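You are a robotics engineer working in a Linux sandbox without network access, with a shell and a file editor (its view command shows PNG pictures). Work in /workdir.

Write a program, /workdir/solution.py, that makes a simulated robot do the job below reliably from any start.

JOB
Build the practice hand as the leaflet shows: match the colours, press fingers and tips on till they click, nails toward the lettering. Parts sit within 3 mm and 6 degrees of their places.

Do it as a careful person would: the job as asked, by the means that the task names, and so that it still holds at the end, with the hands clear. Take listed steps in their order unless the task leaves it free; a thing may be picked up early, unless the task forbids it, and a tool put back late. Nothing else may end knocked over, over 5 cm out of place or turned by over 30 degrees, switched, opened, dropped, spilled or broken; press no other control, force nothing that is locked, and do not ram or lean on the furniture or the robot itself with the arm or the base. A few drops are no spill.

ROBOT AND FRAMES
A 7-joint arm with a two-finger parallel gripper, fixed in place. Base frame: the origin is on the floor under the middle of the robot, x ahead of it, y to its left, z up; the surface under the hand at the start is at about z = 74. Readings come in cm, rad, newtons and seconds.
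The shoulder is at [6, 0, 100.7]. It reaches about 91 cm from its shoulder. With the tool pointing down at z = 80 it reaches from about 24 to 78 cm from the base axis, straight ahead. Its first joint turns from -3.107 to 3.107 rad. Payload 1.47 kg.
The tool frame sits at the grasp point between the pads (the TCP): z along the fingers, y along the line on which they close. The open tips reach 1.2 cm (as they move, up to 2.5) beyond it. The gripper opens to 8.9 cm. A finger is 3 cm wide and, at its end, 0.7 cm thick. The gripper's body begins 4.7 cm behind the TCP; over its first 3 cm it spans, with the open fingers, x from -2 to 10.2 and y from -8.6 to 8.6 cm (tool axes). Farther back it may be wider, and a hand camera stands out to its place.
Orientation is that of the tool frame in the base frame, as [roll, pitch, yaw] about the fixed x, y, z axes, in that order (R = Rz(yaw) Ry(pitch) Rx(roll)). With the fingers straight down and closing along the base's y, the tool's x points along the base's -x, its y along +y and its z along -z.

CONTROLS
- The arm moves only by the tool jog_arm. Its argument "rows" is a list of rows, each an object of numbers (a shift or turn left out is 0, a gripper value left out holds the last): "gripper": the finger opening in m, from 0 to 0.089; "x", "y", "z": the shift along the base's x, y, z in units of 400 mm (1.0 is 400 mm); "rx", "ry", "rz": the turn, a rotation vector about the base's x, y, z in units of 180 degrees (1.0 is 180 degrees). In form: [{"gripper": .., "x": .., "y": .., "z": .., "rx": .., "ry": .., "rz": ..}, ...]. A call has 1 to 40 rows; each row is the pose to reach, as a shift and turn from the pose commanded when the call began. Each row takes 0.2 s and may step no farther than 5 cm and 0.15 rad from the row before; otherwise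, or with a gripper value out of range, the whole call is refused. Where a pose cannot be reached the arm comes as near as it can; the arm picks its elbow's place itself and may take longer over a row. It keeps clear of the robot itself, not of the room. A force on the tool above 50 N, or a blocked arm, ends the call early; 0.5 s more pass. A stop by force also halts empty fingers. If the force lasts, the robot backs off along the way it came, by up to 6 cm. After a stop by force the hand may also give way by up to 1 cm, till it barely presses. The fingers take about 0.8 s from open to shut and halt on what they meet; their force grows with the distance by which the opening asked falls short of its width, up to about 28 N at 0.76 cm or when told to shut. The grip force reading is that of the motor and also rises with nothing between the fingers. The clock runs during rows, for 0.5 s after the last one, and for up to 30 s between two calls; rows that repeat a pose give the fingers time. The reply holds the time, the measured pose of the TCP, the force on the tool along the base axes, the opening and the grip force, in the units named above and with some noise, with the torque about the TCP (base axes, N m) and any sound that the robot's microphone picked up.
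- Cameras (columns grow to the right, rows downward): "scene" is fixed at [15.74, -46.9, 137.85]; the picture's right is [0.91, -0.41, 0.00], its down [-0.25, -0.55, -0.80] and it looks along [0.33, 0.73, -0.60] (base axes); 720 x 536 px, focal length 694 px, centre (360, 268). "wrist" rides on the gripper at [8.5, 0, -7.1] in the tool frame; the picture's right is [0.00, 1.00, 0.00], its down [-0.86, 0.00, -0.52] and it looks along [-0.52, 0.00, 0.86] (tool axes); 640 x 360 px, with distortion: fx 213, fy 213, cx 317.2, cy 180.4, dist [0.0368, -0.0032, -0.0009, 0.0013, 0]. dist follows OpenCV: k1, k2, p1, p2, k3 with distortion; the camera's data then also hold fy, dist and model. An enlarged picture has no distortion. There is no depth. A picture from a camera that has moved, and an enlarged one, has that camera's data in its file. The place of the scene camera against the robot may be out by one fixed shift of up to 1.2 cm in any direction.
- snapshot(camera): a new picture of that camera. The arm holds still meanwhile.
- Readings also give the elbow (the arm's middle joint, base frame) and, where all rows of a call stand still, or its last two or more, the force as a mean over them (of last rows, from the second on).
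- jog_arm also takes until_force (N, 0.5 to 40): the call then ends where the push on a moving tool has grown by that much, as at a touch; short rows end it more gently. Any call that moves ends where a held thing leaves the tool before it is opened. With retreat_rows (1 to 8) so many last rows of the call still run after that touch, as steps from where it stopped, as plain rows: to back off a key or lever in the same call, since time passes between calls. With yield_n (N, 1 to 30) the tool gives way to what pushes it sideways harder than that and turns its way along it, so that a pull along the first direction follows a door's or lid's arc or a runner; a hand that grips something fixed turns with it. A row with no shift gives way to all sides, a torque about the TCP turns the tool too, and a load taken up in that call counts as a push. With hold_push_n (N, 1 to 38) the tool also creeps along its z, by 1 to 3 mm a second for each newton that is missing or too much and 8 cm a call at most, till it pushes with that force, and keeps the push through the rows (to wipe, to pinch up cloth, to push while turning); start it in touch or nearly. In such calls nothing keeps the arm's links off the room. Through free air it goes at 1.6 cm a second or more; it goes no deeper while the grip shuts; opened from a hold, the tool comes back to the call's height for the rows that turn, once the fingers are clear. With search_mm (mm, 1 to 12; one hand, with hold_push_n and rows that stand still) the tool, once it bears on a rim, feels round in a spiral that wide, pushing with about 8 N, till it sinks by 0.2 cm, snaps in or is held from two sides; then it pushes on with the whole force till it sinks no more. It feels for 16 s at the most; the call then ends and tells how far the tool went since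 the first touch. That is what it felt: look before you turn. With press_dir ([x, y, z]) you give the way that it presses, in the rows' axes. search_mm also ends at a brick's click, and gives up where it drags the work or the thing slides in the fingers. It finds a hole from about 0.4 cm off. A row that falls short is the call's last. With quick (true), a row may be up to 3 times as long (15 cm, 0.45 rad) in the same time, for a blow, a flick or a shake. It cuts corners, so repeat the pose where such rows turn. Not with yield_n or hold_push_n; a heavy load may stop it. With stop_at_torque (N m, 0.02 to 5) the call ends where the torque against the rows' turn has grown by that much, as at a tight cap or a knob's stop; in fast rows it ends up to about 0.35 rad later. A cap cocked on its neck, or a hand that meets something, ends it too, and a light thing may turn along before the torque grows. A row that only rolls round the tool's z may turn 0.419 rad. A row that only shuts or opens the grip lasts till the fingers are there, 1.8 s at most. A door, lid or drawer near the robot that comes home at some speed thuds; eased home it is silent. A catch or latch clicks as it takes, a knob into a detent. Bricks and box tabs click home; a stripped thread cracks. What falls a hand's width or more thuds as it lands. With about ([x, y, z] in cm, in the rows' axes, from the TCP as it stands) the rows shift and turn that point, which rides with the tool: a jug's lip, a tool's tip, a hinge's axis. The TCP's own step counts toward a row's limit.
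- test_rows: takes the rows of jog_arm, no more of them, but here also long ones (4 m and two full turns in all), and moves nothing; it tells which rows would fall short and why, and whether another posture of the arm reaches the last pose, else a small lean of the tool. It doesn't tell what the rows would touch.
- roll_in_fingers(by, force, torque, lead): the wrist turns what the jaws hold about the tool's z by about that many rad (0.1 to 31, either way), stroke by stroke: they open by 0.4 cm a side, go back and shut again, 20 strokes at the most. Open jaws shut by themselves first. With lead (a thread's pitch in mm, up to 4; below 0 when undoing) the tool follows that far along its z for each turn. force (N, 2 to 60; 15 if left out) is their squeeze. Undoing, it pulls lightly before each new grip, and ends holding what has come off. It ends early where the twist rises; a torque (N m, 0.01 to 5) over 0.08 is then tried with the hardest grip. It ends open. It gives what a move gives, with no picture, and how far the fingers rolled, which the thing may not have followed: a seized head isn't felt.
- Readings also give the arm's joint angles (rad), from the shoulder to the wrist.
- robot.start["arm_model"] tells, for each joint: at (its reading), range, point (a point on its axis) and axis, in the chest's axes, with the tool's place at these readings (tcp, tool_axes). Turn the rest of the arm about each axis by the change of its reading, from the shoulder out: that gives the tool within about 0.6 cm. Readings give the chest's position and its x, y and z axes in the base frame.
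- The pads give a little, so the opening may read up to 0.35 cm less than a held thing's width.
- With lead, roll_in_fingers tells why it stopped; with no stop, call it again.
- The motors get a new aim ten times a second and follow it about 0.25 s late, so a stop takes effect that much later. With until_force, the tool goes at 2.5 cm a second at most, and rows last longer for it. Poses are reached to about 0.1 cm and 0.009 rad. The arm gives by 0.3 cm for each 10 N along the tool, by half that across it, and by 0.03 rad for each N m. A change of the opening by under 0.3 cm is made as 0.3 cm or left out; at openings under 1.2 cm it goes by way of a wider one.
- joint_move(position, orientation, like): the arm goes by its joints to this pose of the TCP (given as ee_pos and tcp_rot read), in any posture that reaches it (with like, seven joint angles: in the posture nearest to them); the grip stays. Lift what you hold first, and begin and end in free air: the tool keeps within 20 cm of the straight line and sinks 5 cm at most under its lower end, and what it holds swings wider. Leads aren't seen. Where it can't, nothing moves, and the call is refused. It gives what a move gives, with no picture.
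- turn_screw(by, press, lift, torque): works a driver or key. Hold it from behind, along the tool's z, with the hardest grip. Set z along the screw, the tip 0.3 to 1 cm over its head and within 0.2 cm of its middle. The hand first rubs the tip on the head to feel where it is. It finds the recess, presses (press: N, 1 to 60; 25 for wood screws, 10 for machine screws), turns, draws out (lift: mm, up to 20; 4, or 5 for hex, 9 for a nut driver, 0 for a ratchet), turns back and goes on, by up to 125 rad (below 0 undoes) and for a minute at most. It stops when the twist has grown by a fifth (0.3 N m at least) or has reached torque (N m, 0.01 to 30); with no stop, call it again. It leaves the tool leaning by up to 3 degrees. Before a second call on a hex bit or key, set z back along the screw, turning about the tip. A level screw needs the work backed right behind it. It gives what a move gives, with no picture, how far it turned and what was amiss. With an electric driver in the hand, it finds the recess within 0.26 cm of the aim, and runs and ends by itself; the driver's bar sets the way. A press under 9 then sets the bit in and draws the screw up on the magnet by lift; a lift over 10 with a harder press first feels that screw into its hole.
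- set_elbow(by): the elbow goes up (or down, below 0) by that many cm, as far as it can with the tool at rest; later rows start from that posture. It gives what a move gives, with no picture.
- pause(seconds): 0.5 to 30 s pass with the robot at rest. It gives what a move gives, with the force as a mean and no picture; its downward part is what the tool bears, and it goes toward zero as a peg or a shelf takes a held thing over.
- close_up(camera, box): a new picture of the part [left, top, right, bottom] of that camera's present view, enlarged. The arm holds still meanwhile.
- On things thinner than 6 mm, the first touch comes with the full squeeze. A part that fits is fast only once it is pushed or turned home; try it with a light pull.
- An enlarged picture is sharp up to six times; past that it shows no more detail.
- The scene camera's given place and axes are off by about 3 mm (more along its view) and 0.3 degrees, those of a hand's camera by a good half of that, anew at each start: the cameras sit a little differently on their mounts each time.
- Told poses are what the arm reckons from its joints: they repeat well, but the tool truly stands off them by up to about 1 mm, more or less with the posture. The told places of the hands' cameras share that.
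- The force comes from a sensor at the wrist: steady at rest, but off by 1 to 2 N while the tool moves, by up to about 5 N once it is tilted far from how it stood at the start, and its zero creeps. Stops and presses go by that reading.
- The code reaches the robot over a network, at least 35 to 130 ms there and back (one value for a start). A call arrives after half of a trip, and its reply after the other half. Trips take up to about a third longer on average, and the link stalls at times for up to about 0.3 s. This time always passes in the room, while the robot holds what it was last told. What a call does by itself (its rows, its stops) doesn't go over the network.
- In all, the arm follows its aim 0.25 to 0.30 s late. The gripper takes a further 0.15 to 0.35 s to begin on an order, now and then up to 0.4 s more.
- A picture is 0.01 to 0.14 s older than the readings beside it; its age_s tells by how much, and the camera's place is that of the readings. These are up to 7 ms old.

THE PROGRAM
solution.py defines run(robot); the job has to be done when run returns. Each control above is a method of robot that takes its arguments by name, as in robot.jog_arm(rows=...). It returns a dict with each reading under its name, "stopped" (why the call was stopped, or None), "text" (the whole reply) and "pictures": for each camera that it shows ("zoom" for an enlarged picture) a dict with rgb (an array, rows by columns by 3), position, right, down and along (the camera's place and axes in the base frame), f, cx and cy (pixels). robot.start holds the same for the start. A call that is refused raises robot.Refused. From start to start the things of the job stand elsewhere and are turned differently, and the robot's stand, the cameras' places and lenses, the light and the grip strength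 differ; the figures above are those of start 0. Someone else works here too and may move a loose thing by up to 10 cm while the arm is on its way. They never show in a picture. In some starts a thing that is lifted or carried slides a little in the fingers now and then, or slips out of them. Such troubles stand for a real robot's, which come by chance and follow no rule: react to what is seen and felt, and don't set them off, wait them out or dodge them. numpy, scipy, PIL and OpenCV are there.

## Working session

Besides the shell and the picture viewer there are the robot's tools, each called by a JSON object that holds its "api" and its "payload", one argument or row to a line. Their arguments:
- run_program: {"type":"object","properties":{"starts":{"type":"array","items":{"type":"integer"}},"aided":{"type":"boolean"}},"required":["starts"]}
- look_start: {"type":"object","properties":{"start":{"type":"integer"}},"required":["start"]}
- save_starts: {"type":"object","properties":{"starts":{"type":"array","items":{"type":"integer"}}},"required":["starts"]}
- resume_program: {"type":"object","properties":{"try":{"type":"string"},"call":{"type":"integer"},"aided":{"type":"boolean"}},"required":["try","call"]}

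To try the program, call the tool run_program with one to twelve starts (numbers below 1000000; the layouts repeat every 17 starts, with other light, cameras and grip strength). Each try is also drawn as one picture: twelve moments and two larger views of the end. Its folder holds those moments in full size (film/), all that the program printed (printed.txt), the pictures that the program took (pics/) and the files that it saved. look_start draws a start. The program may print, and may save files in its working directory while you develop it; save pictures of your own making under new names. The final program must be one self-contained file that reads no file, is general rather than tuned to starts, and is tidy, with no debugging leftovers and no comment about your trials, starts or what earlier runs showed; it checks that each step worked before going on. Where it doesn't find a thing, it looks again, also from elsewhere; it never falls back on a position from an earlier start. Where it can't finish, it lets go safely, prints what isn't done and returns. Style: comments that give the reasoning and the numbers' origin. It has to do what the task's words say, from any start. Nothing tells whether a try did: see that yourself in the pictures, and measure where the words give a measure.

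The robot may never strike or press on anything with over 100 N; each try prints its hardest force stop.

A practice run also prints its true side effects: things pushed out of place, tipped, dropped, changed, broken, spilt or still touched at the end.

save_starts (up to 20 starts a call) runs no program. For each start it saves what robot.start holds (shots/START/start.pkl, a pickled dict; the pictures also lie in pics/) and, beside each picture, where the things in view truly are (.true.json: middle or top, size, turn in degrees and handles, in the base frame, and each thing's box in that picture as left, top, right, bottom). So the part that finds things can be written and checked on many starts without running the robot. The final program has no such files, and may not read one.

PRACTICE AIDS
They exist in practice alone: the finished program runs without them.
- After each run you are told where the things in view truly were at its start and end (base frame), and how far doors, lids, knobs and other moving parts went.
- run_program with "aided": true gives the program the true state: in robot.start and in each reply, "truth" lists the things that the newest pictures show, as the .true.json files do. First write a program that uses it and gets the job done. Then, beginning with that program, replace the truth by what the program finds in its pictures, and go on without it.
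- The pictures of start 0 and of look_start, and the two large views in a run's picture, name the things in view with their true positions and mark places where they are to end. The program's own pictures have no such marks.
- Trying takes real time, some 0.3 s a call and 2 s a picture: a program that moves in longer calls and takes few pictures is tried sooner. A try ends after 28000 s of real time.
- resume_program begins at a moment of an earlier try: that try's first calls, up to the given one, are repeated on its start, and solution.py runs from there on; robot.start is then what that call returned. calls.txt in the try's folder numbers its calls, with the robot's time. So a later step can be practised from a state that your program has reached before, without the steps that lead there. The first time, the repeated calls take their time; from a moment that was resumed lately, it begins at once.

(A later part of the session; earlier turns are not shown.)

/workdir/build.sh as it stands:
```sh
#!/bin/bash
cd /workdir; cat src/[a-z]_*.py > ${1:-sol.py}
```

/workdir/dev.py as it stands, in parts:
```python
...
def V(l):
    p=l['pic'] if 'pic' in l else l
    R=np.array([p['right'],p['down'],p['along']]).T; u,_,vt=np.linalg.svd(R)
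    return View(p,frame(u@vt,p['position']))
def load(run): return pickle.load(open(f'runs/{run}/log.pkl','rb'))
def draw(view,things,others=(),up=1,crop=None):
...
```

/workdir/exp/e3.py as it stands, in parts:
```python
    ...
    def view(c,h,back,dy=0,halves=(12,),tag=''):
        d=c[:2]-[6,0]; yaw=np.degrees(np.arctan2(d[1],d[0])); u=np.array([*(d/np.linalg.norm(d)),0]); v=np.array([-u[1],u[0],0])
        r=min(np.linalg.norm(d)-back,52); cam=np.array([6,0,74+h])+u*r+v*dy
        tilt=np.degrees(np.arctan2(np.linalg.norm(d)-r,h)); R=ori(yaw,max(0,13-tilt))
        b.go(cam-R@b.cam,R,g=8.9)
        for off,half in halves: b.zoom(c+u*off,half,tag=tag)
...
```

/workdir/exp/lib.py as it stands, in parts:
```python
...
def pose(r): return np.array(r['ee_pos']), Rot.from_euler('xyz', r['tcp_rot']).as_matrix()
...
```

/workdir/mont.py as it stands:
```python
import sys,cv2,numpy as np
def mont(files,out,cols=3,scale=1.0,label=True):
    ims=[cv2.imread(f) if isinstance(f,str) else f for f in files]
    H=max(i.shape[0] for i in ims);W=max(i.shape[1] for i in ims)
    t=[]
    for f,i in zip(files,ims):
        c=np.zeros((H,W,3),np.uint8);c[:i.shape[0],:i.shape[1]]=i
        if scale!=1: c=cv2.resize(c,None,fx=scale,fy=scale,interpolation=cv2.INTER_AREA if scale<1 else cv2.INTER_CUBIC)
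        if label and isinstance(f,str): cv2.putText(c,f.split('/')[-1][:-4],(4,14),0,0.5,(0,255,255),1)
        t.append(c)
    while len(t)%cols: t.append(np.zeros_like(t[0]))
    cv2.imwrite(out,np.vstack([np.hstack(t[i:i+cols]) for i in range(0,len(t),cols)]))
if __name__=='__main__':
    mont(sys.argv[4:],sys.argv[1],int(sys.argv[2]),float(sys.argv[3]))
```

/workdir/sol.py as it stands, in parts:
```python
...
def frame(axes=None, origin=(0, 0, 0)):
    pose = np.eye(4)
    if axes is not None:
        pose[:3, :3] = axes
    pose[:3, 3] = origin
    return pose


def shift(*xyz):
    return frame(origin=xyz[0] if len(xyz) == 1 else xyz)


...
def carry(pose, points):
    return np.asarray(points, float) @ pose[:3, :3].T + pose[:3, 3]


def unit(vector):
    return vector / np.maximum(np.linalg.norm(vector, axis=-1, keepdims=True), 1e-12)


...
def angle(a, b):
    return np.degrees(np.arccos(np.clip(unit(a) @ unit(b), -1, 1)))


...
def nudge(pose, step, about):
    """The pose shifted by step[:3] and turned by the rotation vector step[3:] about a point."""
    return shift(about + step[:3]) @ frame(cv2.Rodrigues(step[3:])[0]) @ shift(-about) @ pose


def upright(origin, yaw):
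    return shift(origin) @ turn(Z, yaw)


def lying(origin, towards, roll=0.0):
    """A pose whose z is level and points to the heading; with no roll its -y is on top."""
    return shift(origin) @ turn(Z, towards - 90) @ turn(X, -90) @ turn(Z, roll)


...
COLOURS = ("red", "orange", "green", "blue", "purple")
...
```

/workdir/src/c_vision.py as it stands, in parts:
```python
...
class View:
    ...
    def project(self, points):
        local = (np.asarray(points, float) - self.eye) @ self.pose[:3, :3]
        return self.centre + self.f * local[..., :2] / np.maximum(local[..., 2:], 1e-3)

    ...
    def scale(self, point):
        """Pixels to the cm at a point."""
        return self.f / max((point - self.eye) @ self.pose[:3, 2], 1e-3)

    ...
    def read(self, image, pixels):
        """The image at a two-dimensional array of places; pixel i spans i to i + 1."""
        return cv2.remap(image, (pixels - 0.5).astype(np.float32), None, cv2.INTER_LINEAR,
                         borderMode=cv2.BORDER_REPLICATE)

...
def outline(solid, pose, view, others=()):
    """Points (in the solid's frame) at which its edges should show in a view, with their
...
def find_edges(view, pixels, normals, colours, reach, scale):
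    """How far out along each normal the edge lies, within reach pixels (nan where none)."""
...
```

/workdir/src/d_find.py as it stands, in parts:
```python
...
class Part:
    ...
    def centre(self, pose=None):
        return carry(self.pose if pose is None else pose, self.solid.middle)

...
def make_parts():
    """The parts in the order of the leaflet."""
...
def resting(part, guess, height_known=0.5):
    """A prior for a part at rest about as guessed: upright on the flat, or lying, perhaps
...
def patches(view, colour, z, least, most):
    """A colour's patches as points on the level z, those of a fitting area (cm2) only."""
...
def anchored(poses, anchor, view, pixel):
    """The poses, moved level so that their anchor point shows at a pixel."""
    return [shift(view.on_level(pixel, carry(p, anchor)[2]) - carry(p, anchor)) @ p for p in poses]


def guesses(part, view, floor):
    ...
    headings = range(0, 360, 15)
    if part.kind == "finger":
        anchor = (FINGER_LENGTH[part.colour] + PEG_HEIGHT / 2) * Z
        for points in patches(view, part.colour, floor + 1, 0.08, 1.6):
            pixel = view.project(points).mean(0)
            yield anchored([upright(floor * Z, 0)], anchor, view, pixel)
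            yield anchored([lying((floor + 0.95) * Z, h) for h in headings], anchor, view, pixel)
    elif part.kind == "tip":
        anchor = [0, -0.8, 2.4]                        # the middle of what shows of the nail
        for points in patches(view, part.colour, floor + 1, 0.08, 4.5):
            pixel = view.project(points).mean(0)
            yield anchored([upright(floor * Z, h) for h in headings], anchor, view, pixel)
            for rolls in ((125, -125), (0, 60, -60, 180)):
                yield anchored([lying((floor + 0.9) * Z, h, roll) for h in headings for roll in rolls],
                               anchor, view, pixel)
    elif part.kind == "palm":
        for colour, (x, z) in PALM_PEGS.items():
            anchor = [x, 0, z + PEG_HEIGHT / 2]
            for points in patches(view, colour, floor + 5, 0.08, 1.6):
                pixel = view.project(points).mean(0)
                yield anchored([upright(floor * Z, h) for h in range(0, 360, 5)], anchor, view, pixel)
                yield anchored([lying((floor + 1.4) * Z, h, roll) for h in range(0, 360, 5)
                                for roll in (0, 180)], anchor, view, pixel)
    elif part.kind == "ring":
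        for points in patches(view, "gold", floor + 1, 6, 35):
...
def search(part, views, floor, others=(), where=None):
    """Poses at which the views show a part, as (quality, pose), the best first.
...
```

```bash
cd /workdir; python3 - <<'EOF'
s=open('src/d_find.py').read()
a=s.index('        anchor = [0, -0.8, 2.4]'); b=s.index('    elif part.kind == "palm":')
s=s[:a]+'''        for points in patches(view, part.colour, floor + 1, 0.08, 4.5):
            pixel = view.project(points).mean(0)
            for lies, rolls in ((False, [0]), (True, [125, -125]), (True, [0, 60, -60, 180])):
                poses = [lying((floor + 0.9) * Z, h, roll) if lies else upright(floor * Z, h)
                         for h in headings for roll in rolls]
                # The whole nail may show, or just its free end.
                yield [p for z in (2.2, 2.6, 3.0) for p in anchored(poses, [0, -0.8, z], view, pixel)]
'''+s[b:]
open('src/d_find.py','w').write(s)
EOF
./build.sh; cat > ba.py <<'EOF'
"""dev: fit shape parameters, poses and the camera mount to close views."""
from dev import *
import copy
Real=sol.Solid
class Light:
    def __init__(s,pieces,creases=()): s.colours=[c for c,_ in pieces]; s.corners=[np.asarray(p,float) for _,p in pieces]
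def tolist(x): return [tolist(y) for y in x] if isinstance(x,(tuple,list)) else {k:tolist(v) for k,v in x.items()} if isinstance(x,dict) else x
def getp(path):
    o=getattr(sol,path[0])
    for k in path[1:]: o=o[k]
    return o
def setp(path,v):
    if len(path)==1: return setattr(sol,path[0],v)
    o=getattr(sol,path[0])
    for k in path[1:-1]: o=o[k]
    o[path[-1]]=v
def sdist(shape,T,view,px,cols):
    out=np.full(len(px),1e9)
    for c,P in zip(shape.colours,shape.corners):
        k=cols==c
        if not k.any(): continue
        h=view.project(carry(T,P)); h=h[cv2.convexHull(h.astype(np.float32),returnPoints=False)[:,0]]
        e=np.roll(h,-1,0)-h; n=unit(e[:,::-1]*[1,-1])
        out[k]=np.minimum(out[k],(px[k]@n.T-(n*h).sum(1)).max(1))
    return out
def ba(objs,views,params,iters=5,occl=None,sig_view=0.03):
    """objs: dict(make=fn,pose,views=[idx],prior); views: dict(view,group,tool); params: [(path,sigma)]"""
    for p,_ in params: setattr(sol,p[0],tolist(getattr(sol,p[0])))
    p0=np.array([getp(p) for p,_ in params]); groups=sorted({v['group'] for v in views})
    G={g:np.zeros(6) for g in groups}; W=[np.zeros(3) for v in views]
    for v in views: v.setdefault('pose0',v['view'].pose.copy())
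    def setview(i,dg=0,dw=0):
        v=views[i]; g=G[v['group']]+dg; T=shift(W[i]+dw)@v['pose0']@shift(g[:3])@frame(cv2.Rodrigues(g[3:])[0]); v['view'].pose=T; v['view'].eye=T[:3,3]
    nP=len(params); oG=nP+6*len(objs); oW=oG+6*len(groups); N=oW+3*len(views)
    for it in range(iters):
        reach=max(0.08,0.3*0.6**it); H=np.zeros((N,N)); b=np.zeros(N); tot=[]
        sol.Solid=Real; solids=[o['make']() for o in objs]; sol.Solid=Light
        pert=[]
        for o,S in zip(objs,solids):
            d={}
            for k,(p,sg) in enumerate(params):
                x=getp(p); setp(p,x+1e-3); L=o['make'](); setp(p,x)
                if any(np.abs(a-c).max()>1e-7 for a,c in zip(L.corners,S.corners)): d[k]=L
            pert.append(d)
        sol.Solid=Real
        for j,(o,S) in enumerate(zip(objs,solids)):
            T=o['pose']; about=carry(T,S.middle)
            for i in o['views']:
                setview(i); v=views[i]['view']; sc=v.scale(about)
                others=[(s2,o2['pose']) for o2,s2 in zip(objs,solids) if o2 is not o and o2.get('scene')==o.get('scene') and i in o2['views']]+views[i].get('others',[])
                try: P,n,c=outline(S,T,v,others)
                except Exception: continue
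                k=c!=''; P,n,c=P[k],n[k],c[k]
                if len(P)<10: continue
                px=v.project(carry(T,P)); off=find_edges(v,px,n,c,max(2,reach*sc),sc); k=np.isfinite(off); px=px[k]+off[k,None]*n[k]; c=c[k]
                r=sdist(S,T,v,px,c)/sc; idx=[];J=[]
                for k2,L in pert[j].items(): idx.append(k2); J.append((sdist(L,T,v,px,c)/sc-r)/1e-3)
                for k2,e in enumerate(np.eye(6)):
                    idx.append(nP+6*j+k2); J.append((sdist(S,nudge(T,e*1e-4,about),v,px,c)/sc-r)/1e-4)
                    setview(i,dg=e*1e-4); idx.append(oG+6*groups.index(views[i]['group'])+k2); J.append((sdist(S,T,v,px,c)/sc-r)/1e-4); setview(i)
                for k2,e in enumerate(np.eye(3)):
                    setview(i,dw=e*1e-4); idx.append(oW+3*i+k2); J.append((sdist(S,T,v,px,c)/sc-r)/1e-4); setview(i)
                J=np.array(J).T; sg=0.01+0.7/sc; w=1/sg**2/(1+(r/(sg+reach*0.15))**2)*0.3
                H[np.ix_(idx,idx)]+=J.T@(J*w[:,None]); b[idx]-=J.T@(w*r); tot+=list(np.abs(r))
            pr=o['prior']; k0=pr(T); J=np.stack([pr(nudge(T,1e-4*e,about))-k0 for e in np.eye(6)],1)/1e-4; sl=slice(nP+6*j,nP+6*j+6)
            H[sl,sl]+=J.T@J+np.eye(6)*10; b[sl]-=J.T@k0
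        for k,(p,sg) in enumerate(params): H[k,k]+=1/sg**2; b[k]-=(getp(p)-p0[k])/sg**2
        for k,g in enumerate(groups):
            w=1/np.array([.15,.15,.25,.003,.003,.003])**2; sl=np.arange(oG+6*k,oG+6*k+6); H[sl,sl]+=w; b[sl]-=w*G[g]
        for i in range(len(views)): sl=np.arange(oW+3*i,oW+3*i+3); H[sl,sl]+=1/sig_view**2; b[sl]-=W[i]/sig_view**2
        x=np.linalg.solve(H,b)
        for k,(p,_) in enumerate(params): setp(p,float(getp(p)+x[k]))
        for j,(o,S) in enumerate(zip(objs,solids)): o['pose']=nudge(o['pose'],x[nP+6*j:nP+6*j+6],carry(o['pose'],S.middle))
        for k,g in enumerate(groups): G[g]=G[g]+x[oG+6*k:oG+6*k+6]
        for i in range(len(views)): W[i]=W[i]+x[oW+3*i:oW+3*i+3]; setview(i)
        print('it',it,'median %.4f'%np.median(tot),'n',len(tot))
    def rnd(x): return tuple(rnd(y) for y in x) if isinstance(x,(list,tuple)) else {k:rnd(v) for k,v in x.items()} if isinstance(x,dict) else round(x,3)
    for n in dict.fromkeys(p[0] for p,_ in params): print(n,'=',rnd(getattr(sol,n)))
    for g in groups: print('mount',g,np.round(G[g][:3],2),np.round(np.degrees(G[g][3:]),2))
    print('view offsets rms',np.round(np.std(W,0),3))
    return G
EOF
cat > t2.py <<'EOF'
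from ba import *
parts=make_parts(); L=load('005_start0'); views=[dict(view=V(l),group=0) for l in L[:40]]; objs=[]
for p in parts[3:]:
    n='plastic thumb' if p.name=='red finger' else p.colour+(' pegged finger' if p.kind=='finger' else ' nailed fingertip')
    idx=[i for i,l in enumerate(L[:40]) if l['tag']==n]; c=np.array([t for t in L[idx[0]]['truth'] if t['name']==n][0]['centre'])
    r=search(p,[views[i]['view'] for i in idx],74.8 if c[2]>75.2 else 74,where=lambda x:np.linalg.norm(x-c)<1.5); print(p.name,round(r[0][0],2))
    objs.append(dict(make=(lambda p=p:(sol.finger_solid if p.kind=='finger' else sol.tip_solid)(p.colour)),pose=r[0][1],views=idx,prior=resting(p,shift(c-p.centre(r[0][1]))@r[0][1],0.05),part=p,c=c))
params=[(('PEG_RADIUS',),.05),(('PEG_HEIGHT',),.05),(('PEG_CHAMFER',0),.05),(('PEG_CHAMFER',1),.05),(('FINGER_SWELL',0),.05),(('FINGER_SWELL',1),.05),(('NAIL_RISE',),.05),(('NAIL_BEND',),.2),(('NAIL_THICK',),.05)]
for c in COLOURS: params+=[(('FINGER_LENGTH',c),.1),(('FINGER_RADII',c,0),.1),(('FINGER_RADII',c,1),.1),(('TIP_RADIUS',c),.1)]
for i in range(1,5): params+=[(('TIP_PROFILE',i,0),.1),(('TIP_PROFILE',i,1),.1)]
for i in range(6): params+=[(('NAIL_OUTLINE',i,0),.1 if i in(0,5) else .03),(('NAIL_OUTLINE',i,1),.15)]
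ba(objs,views,params,8)
out=[]
for o in objs:
    P=o['pose']; print(o['part'].name,np.round(carry(P,o['make']().middle)-o['c'],2),'tilt %.1f nail elevation %.0f'%(angle(P[:3,2],Z),np.degrees(np.arcsin(-P[2,1]))))
for j,k in ((0,1),(1,2),(6,0),(6,2),(8,2),(2,2)):
    o=objs[j]; out.append(draw(views[o['views'][k]]['view'],[(o['make'](),o['pose'])]))
mont(out,'view/a.png',3)
EOF
python3 t2.py
```

```text
red finger 0.82
red tip 0.8
orange finger 0.86
green finger 0.88
blue finger 0.8
purple finger 0.8
orange tip 0.9
green tip 0.89
blue tip 0.79
purple tip 0.88
it 0 median 0.0228 n 5588
it 1 median 0.0097 n 5602
it 2 median 0.0072 n 5704
it 3 median 0.0063 n 5680
it 4 median 0.0060 n 5687
it 5 median 0.0059 n 5632
it 6 median 0.0060 n 5678
it 7 median 0.0058 n 5671
PEG_RADIUS = 0.397
PEG_HEIGHT = 1.094
PEG_CHAMFER = (0.113, 0.157)
FINGER_SWELL = (-0.019, 0.039)
NAIL_RISE = 0.098
NAIL_BEND = 0.585
NAIL_THICK = 0.044
FINGER_LENGTH = {'red': 2.199, 'orange': 4.198, 'green': 5.398, 'blue': 4.708, 'purple': 2.863}
FINGER_RADII = {'red': (1.075, 0.996), 'orange': (0.96, 0.877), 'green': (0.962, 0.876), 'blue': (0.942, 0.892), 'purple': (0.869, 0.809)}
TIP_RADIUS = {'red': 1.016, 'orange': 0.898, 'green': 0.882, 'blue': 0.895, 'purple': 0.816}
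TIP_PROFILE = ((0.05, 1.0), (1.505, 0.987), (2.107, 0.886), (2.509, 0.662), (2.731, 0.354))
NAIL_OUTLINE = ((0.942, 0.507), (1.201, 0.76), (1.8, 0.725), (2.604, 0.785), (3.217, 0.632), (3.639, 0.317))
mount 0 [-0.02  0.1  -0.18] [ 0.03 -0.    0.14]
view offsets rms [0.009 0.014 0.01 ]
red finger [-0.02 -0.09 -0.01] tilt 93.7 nail elevation 86
red tip [ 0.02 -0.1   0.07] tilt 92.0 nail elevation -18
orange finger [-0.06 -0.08  0.02] tilt 91.1 nail elevation 84
green finger [-0.05 -0.13 -0.01] tilt 91.0 nail elevation 86
blue finger [-0.02 -0.06 -0.02] tilt 0.1 nail elevation -0
purple finger [-0.02 -0.12  0.03] tilt 0.1 nail elevation -0
orange tip [ 0.01 -0.14 -0.02] tilt 91.2 nail elevation -18
green tip [ 0.   -0.17 -0.03] tilt 92.3 nail elevation -23
blue tip [-0.02 -0.16  0.01] tilt 91.7 nail elevation -17
purple tip [-0.   -0.09 -0.03] tilt 90.5 nail elevation -19
```

View /workdir/view/a.png

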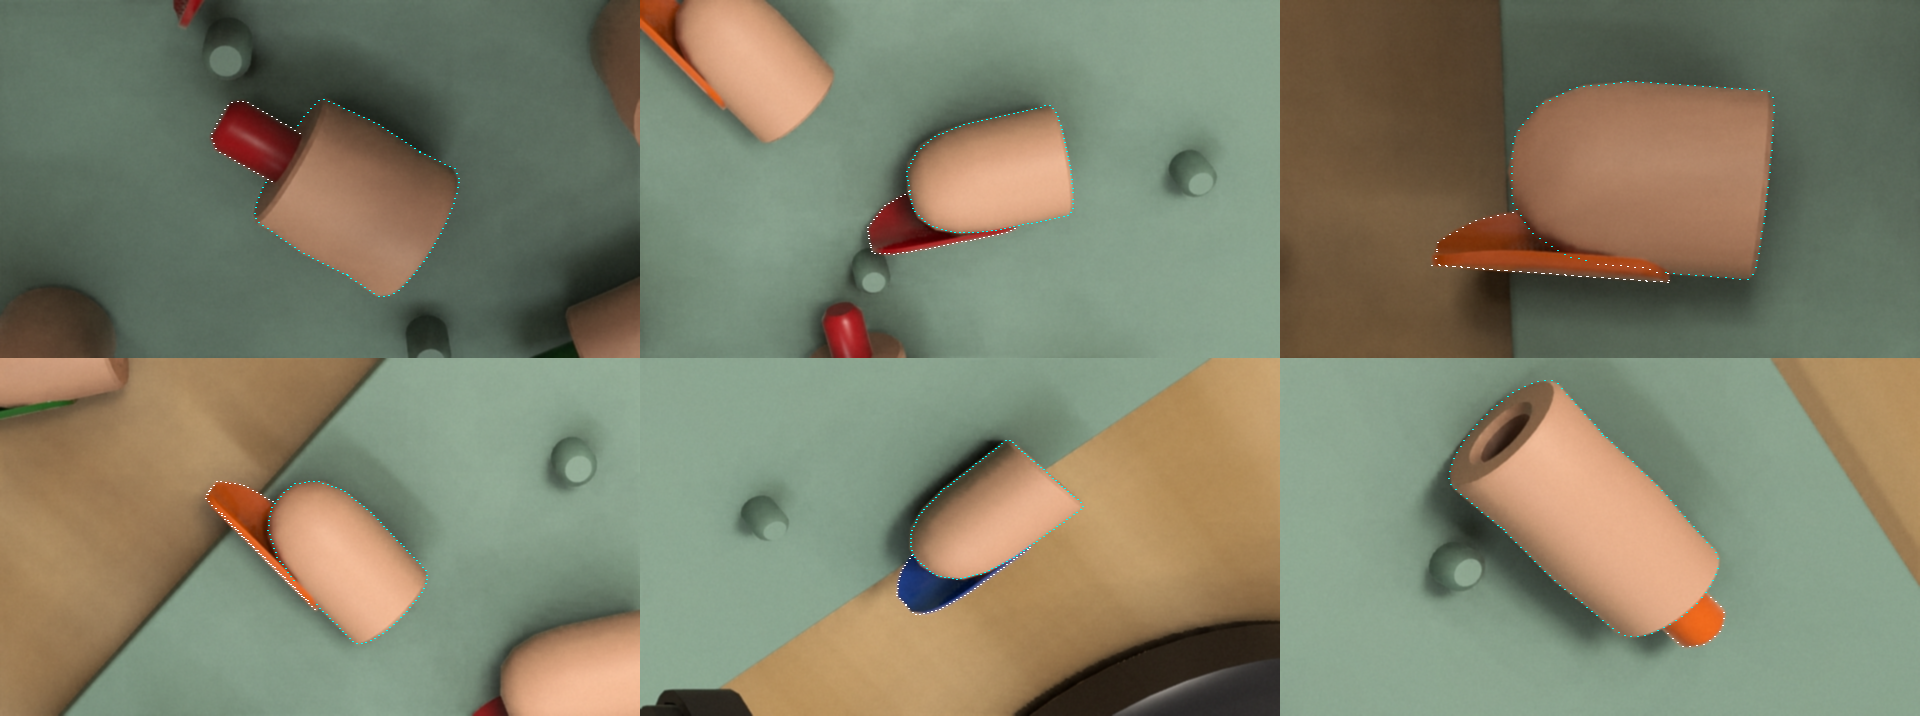

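```bash
cd /workdir; ls; wc -l src/*; nproc; free -g
```

```text
ba.py
build.sh
dev.py
exp
meas.py
mont.py
pics
runs
shots
sol.py
solution.py
src
start0
t1.py
t2.py
view
   73 src/a_head.py
  143 src/b_shapes.py
  222 src/c_vision.py
  148 src/d_find.py
  586 total
2
               total        used        free      shared  buff/cache   available
Mem:               3           0           3           0           0           3
Swap:              0           0           0
```

```bash
cd /workdir; cat src/a_head.py src/b_shapes.py
```

```text
"""Builds the practice hand of the leaflet: ring, palm, thumb, its tip, fingers, tips.

Units are cm, degrees and newtons; a pose is a 4 x 4 matrix in the robot's base frame.
"""
import itertools

import cv2
import numpy as np
from scipy.spatial import ConvexHull
from scipy.spatial.transform import Rotation

X, Y, Z = np.eye(3)


# ---------------------------------------------------------------- poses

def turn(axis, degrees):
    """The pose that turns about a unit axis through the origin."""
    return frame(cv2.Rodrigues(np.radians(degrees) * np.asarray(axis, float))[0])


def frame(axes=None, origin=(0, 0, 0)):
    pose = np.eye(4)
    if axes is not None:
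        pose[:3, :3] = axes
    pose[:3, 3] = origin
    return pose


def shift(*xyz):
    return frame(origin=xyz[0] if len(xyz) == 1 else xyz)


def inverse(pose):
    return frame(pose[:3, :3].T, -pose[:3, :3].T @ pose[:3, 3])


def carry(pose, points):
    return np.asarray(points, float) @ pose[:3, :3].T + pose[:3, 3]


def unit(vector):
    return vector / np.maximum(np.linalg.norm(vector, axis=-1, keepdims=True), 1e-12)


def rotvec(axes):
    return Rotation.from_matrix(axes[:3, :3]).as_rotvec()


def heading(vector):
    return np.degrees(np.arctan2(vector[1], vector[0]))


def angle(a, b):
    return np.degrees(np.arccos(np.clip(unit(a) @ unit(b), -1, 1)))


def wrap(degrees):
    return (degrees + 180) % 360 - 180


def nudge(pose, step, about):
    """The pose shifted by step[:3] and turned by the rotation vector step[3:] about a point."""
    return shift(about + step[:3]) @ frame(cv2.Rodrigues(step[3:])[0]) @ shift(-about) @ pose


def upright(origin, yaw):
    return shift(origin) @ turn(Z, yaw)


def lying(origin, towards, roll=0.0):
    """A pose whose z is level and points to the heading; with no roll its -y is on top."""
    return shift(origin) @ turn(Z, towards - 90) @ turn(X, -90) @ turn(Z, roll)


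# ---------------------------------------------------------------- shapes

class Solid:
    """A rigid shape: a union of convex pieces (colour, corners), and sharp edges on its faces
    (start, end, the face's normal) that show within its outline."""

    def __init__(self, pieces, creases=()):
        self.colours = [colour for colour, _ in pieces]
        self.corners = [np.asarray(corners, float) for _, corners in pieces]
        self.creases = list(creases)
        self.planes = [np.unique(ConvexHull(c).equations.round(4), axis=0).astype(np.float32)
                       for c in self.corners]
        self.balls = [(c.mean(0), np.linalg.norm(c - c.mean(0), axis=1).max())
                      for c in self.corners]
        self.points = np.vstack(self.corners)
        self.middle = (self.points.min(0) + self.points.max(0)) / 2
        self.radius = np.linalg.norm(self.points - self.middle, axis=1).max()

    def cast(self, pose, eye, rays):
        """How far each unit ray goes till it meets the shape, and which piece it meets."""
        eye, rays = carry(inverse(pose), eye), rays @ pose[:3, :3]
        depth, met = np.full(len(rays), np.inf), np.full(len(rays), -1)
        for piece, (planes, (centre, radius)) in enumerate(zip(self.planes, self.balls)):
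            along = rays @ (centre - eye)
            near = np.flatnonzero(np.sum((centre - eye) ** 2) - along ** 2 < radius ** 2)
            if not len(near):
                continue
            slope = rays[near].astype(np.float32) @ planes[:, :3].T
            slope[np.abs(slope) < 1e-7] = 1e-7
            reach = -(planes[:, :3] @ eye + planes[:, 3]).astype(np.float32) / slope
            enter = np.where(slope < 0, reach, -np.inf).max(1)
            leave = np.where(slope > 0, reach, np.inf).min(1)
            hit = (enter < leave) & (enter > 0) & (enter < depth[near])
            depth[near[hit]], met[near[hit]] = enter[hit], piece
        return depth, met


def oval(z, a, b=None, x=0.0, power=2.0, count=24):
    """A level ring of points; a power over 2 makes it squarer than an ellipse."""
    t = np.arange(count) * 2 * np.pi / count
    c, s = (np.sign(v) * np.abs(v) ** (2 / power) for v in (np.cos(t), np.sin(t)))
    return np.column_stack([x + a * c, (a if b is None else b) * s, np.full(count, float(z))])


def block(xs, ys, zs):
    return np.array(list(itertools.product(xs, ys, zs)), float)


def loft(colour, rings):
    return [(colour, np.vstack(pair)) for pair in zip(rings, rings[1:])]


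def rectangle(a, b, z, normal):
    corners = np.array([[a, b, z], [-a, b, z], [-a, -b, z], [a, -b, z]], float)
    return [(corners[i - 1], corners[i], normal) for i in range(4)]


def peg(colour, x, z, radius=None, height=None):
    radius, height = radius or PEG_RADIUS, height or PEG_HEIGHT
    return colour, np.vstack([oval(z, radius, x=x, count=16),
                              oval(z + height - PEG_CHAMFER[1], radius, x=x, count=16),
                              oval(z + height, radius - PEG_CHAMFER[0], x=x, count=16)])


# The kit's sizes, measured in enlarged pictures.  Each part has its origin in the middle of
# its underside and z up as it is built in; the nails and the lettering face -y.
COLOURS = ("red", "orange", "green", "blue", "purple")
PEG_RADIUS, PEG_HEIGHT, PEG_CHAMFER = 0.38, 1.0, (0.13, 0.16)
FINGER_LENGTH = dict(red=2.3, orange=4.3, green=5.5, blue=4.8, purple=2.9)
FINGER_RADII = dict(red=(1.08, 0.95), orange=(0.95, 0.86), green=(0.95, 0.86),
                    blue=(0.95, 0.86), purple=(0.88, 0.78))      # at the foot and at the top
FINGER_SWELL = (-0.02, 0.03)           # off that taper at 0.28 and 0.62 of the length
TIP_RADIUS = dict(red=0.95, orange=0.86, green=0.86, blue=0.86, purple=0.78)
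TIP_PROFILE = ((0.05, 1.0), (1.5, 1.02), (2.05, 0.93), (2.52, 0.64), (2.76, 0.22))
NAIL_OUTLINE = ((0.9, 0.35), (1.2, 0.7), (1.8, 0.8), (2.6, 0.78), (3.2, 0.52), (3.55, 0.15))
NAIL_RISE, NAIL_BEND, NAIL_THICK = 0.1, 0.5, 0.1
PALM_PEGS = dict(red=(-6.15, 5.7), orange=(-3.24, 9.1), green=(-1.08, 9.1),
                 blue=(1.08, 9.1), purple=(3.24, 9.1))            # x and z of their feet
PALM_PROFILE = ((0.0, 2.55, 1.8), (1.2, 2.55, 1.75), (2.5, 2.7, 1.65), (3.5, 3.15, 1.6),
                (5.5, 4.05, 1.45), (7.3, 4.4, 1.3), (8.9, 4.5, 1.15), (9.1, 4.4, 1.1))
PALM_POWER = 2.3
STUMP_PROFILE = ((2.0, -2.0, 0.7, 0.7), (3.7, -4.3, 1.4, 1.15), (4.8, -5.55, 1.4, 1.15),
                 (5.7, -6.15, 1.1, 1.1))                          # z, x, and the half axes
RING_SIZE, RING_POWER, RING_CHAMFER = (2.9, 2.2, 1.4), 2.6, 0.15
SLOT = (1.15, 0.55)
BASE_SIZE = (7.75, 6.2, 1.6)
POST, POST_CHAMFER = (1.1, 0.5, 5.4), 0.15
BOARD_THICK = 0.8


def finger_solid(colour):
    length, (foot, top) = FINGER_LENGTH[colour], FINGER_RADII[colour]
    waist, knuckle = (oval(s * length, foot + (top - foot) * s + swell)
                      for s, swell in zip((0.28, 0.62), FINGER_SWELL))
    return Solid([("skin", np.vstack([oval(0, foot - 0.04), oval(0.05, foot), waist])),
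                  ("skin", np.vstack([waist, knuckle, oval(length - 0.05, top),
                                      oval(length, top - 0.04)])),
                  peg(colour, 0, length)])


def tip_solid(colour):
    r = TIP_RADIUS[colour]
    body = np.vstack([oval(0, r - 0.04)] + [oval(z, r * k) for z, k in TIP_PROFILE])

    def nail_line(across):
        return [[across * half * r, -r - NAIL_RISE + inner + NAIL_BEND * r * (across * half) ** 2, z]
                for z, half in NAIL_OUTLINE for inner in (0, NAIL_THICK)]

    return Solid([("skin", body)] + loft(colour, [nail_line(t) for t in np.linspace(-1, 1, 5)]))


def palm_solid():
    return Solid(loft("skin", [oval(z, a, b, power=PALM_POWER, count=32)
                               for z, a, b in PALM_PROFILE])
                 + loft("skin", [oval(z, a, b, x) for z, x, a, b in STUMP_PROFILE])
                 + [peg(colour, x, z) for colour, (x, z) in PALM_PEGS.items()])


def ring_solid():
    a, b, height = RING_SIZE
    rings = [oval(z, a - inset, b - inset, power=RING_POWER, count=40) for z, inset in (
        (0, RING_CHAMFER), (RING_CHAMFER, 0), (height - RING_CHAMFER, 0), (height, RING_CHAMFER))]
    return Solid([("gold", np.vstack(rings))],
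                 rectangle(*SLOT, height, Z) + rectangle(*SLOT, 0, -Z))


def base_solid():
    a, b, height = BASE_SIZE
    x, y, top = POST
    c = POST_CHAMFER
    disc = np.vstack([oval(0, a - 0.3, b - 0.3, count=64), oval(height, a, b, count=64)])
    post = np.vstack([block((-x, x), (-y, y), (height, top - c)),
                      block((c - x, x - c), (c - y, y - c), (top,))])
    return Solid([("black", disc), (None, post)],
                 rectangle(x - c, y - c, top, Z) + rectangle(x, y, top - c, Z))


def board_solid(a, b, pins, pin_radius, pin_height):
    return Solid([("board", block((-a, a), (-b, b), (0, BOARD_THICK)))]
                 + [(None, peg(None, x, BOARD_THICK, pin_radius, pin_height)[1] + [0, y, 0])
                    for x, y in pins])
```

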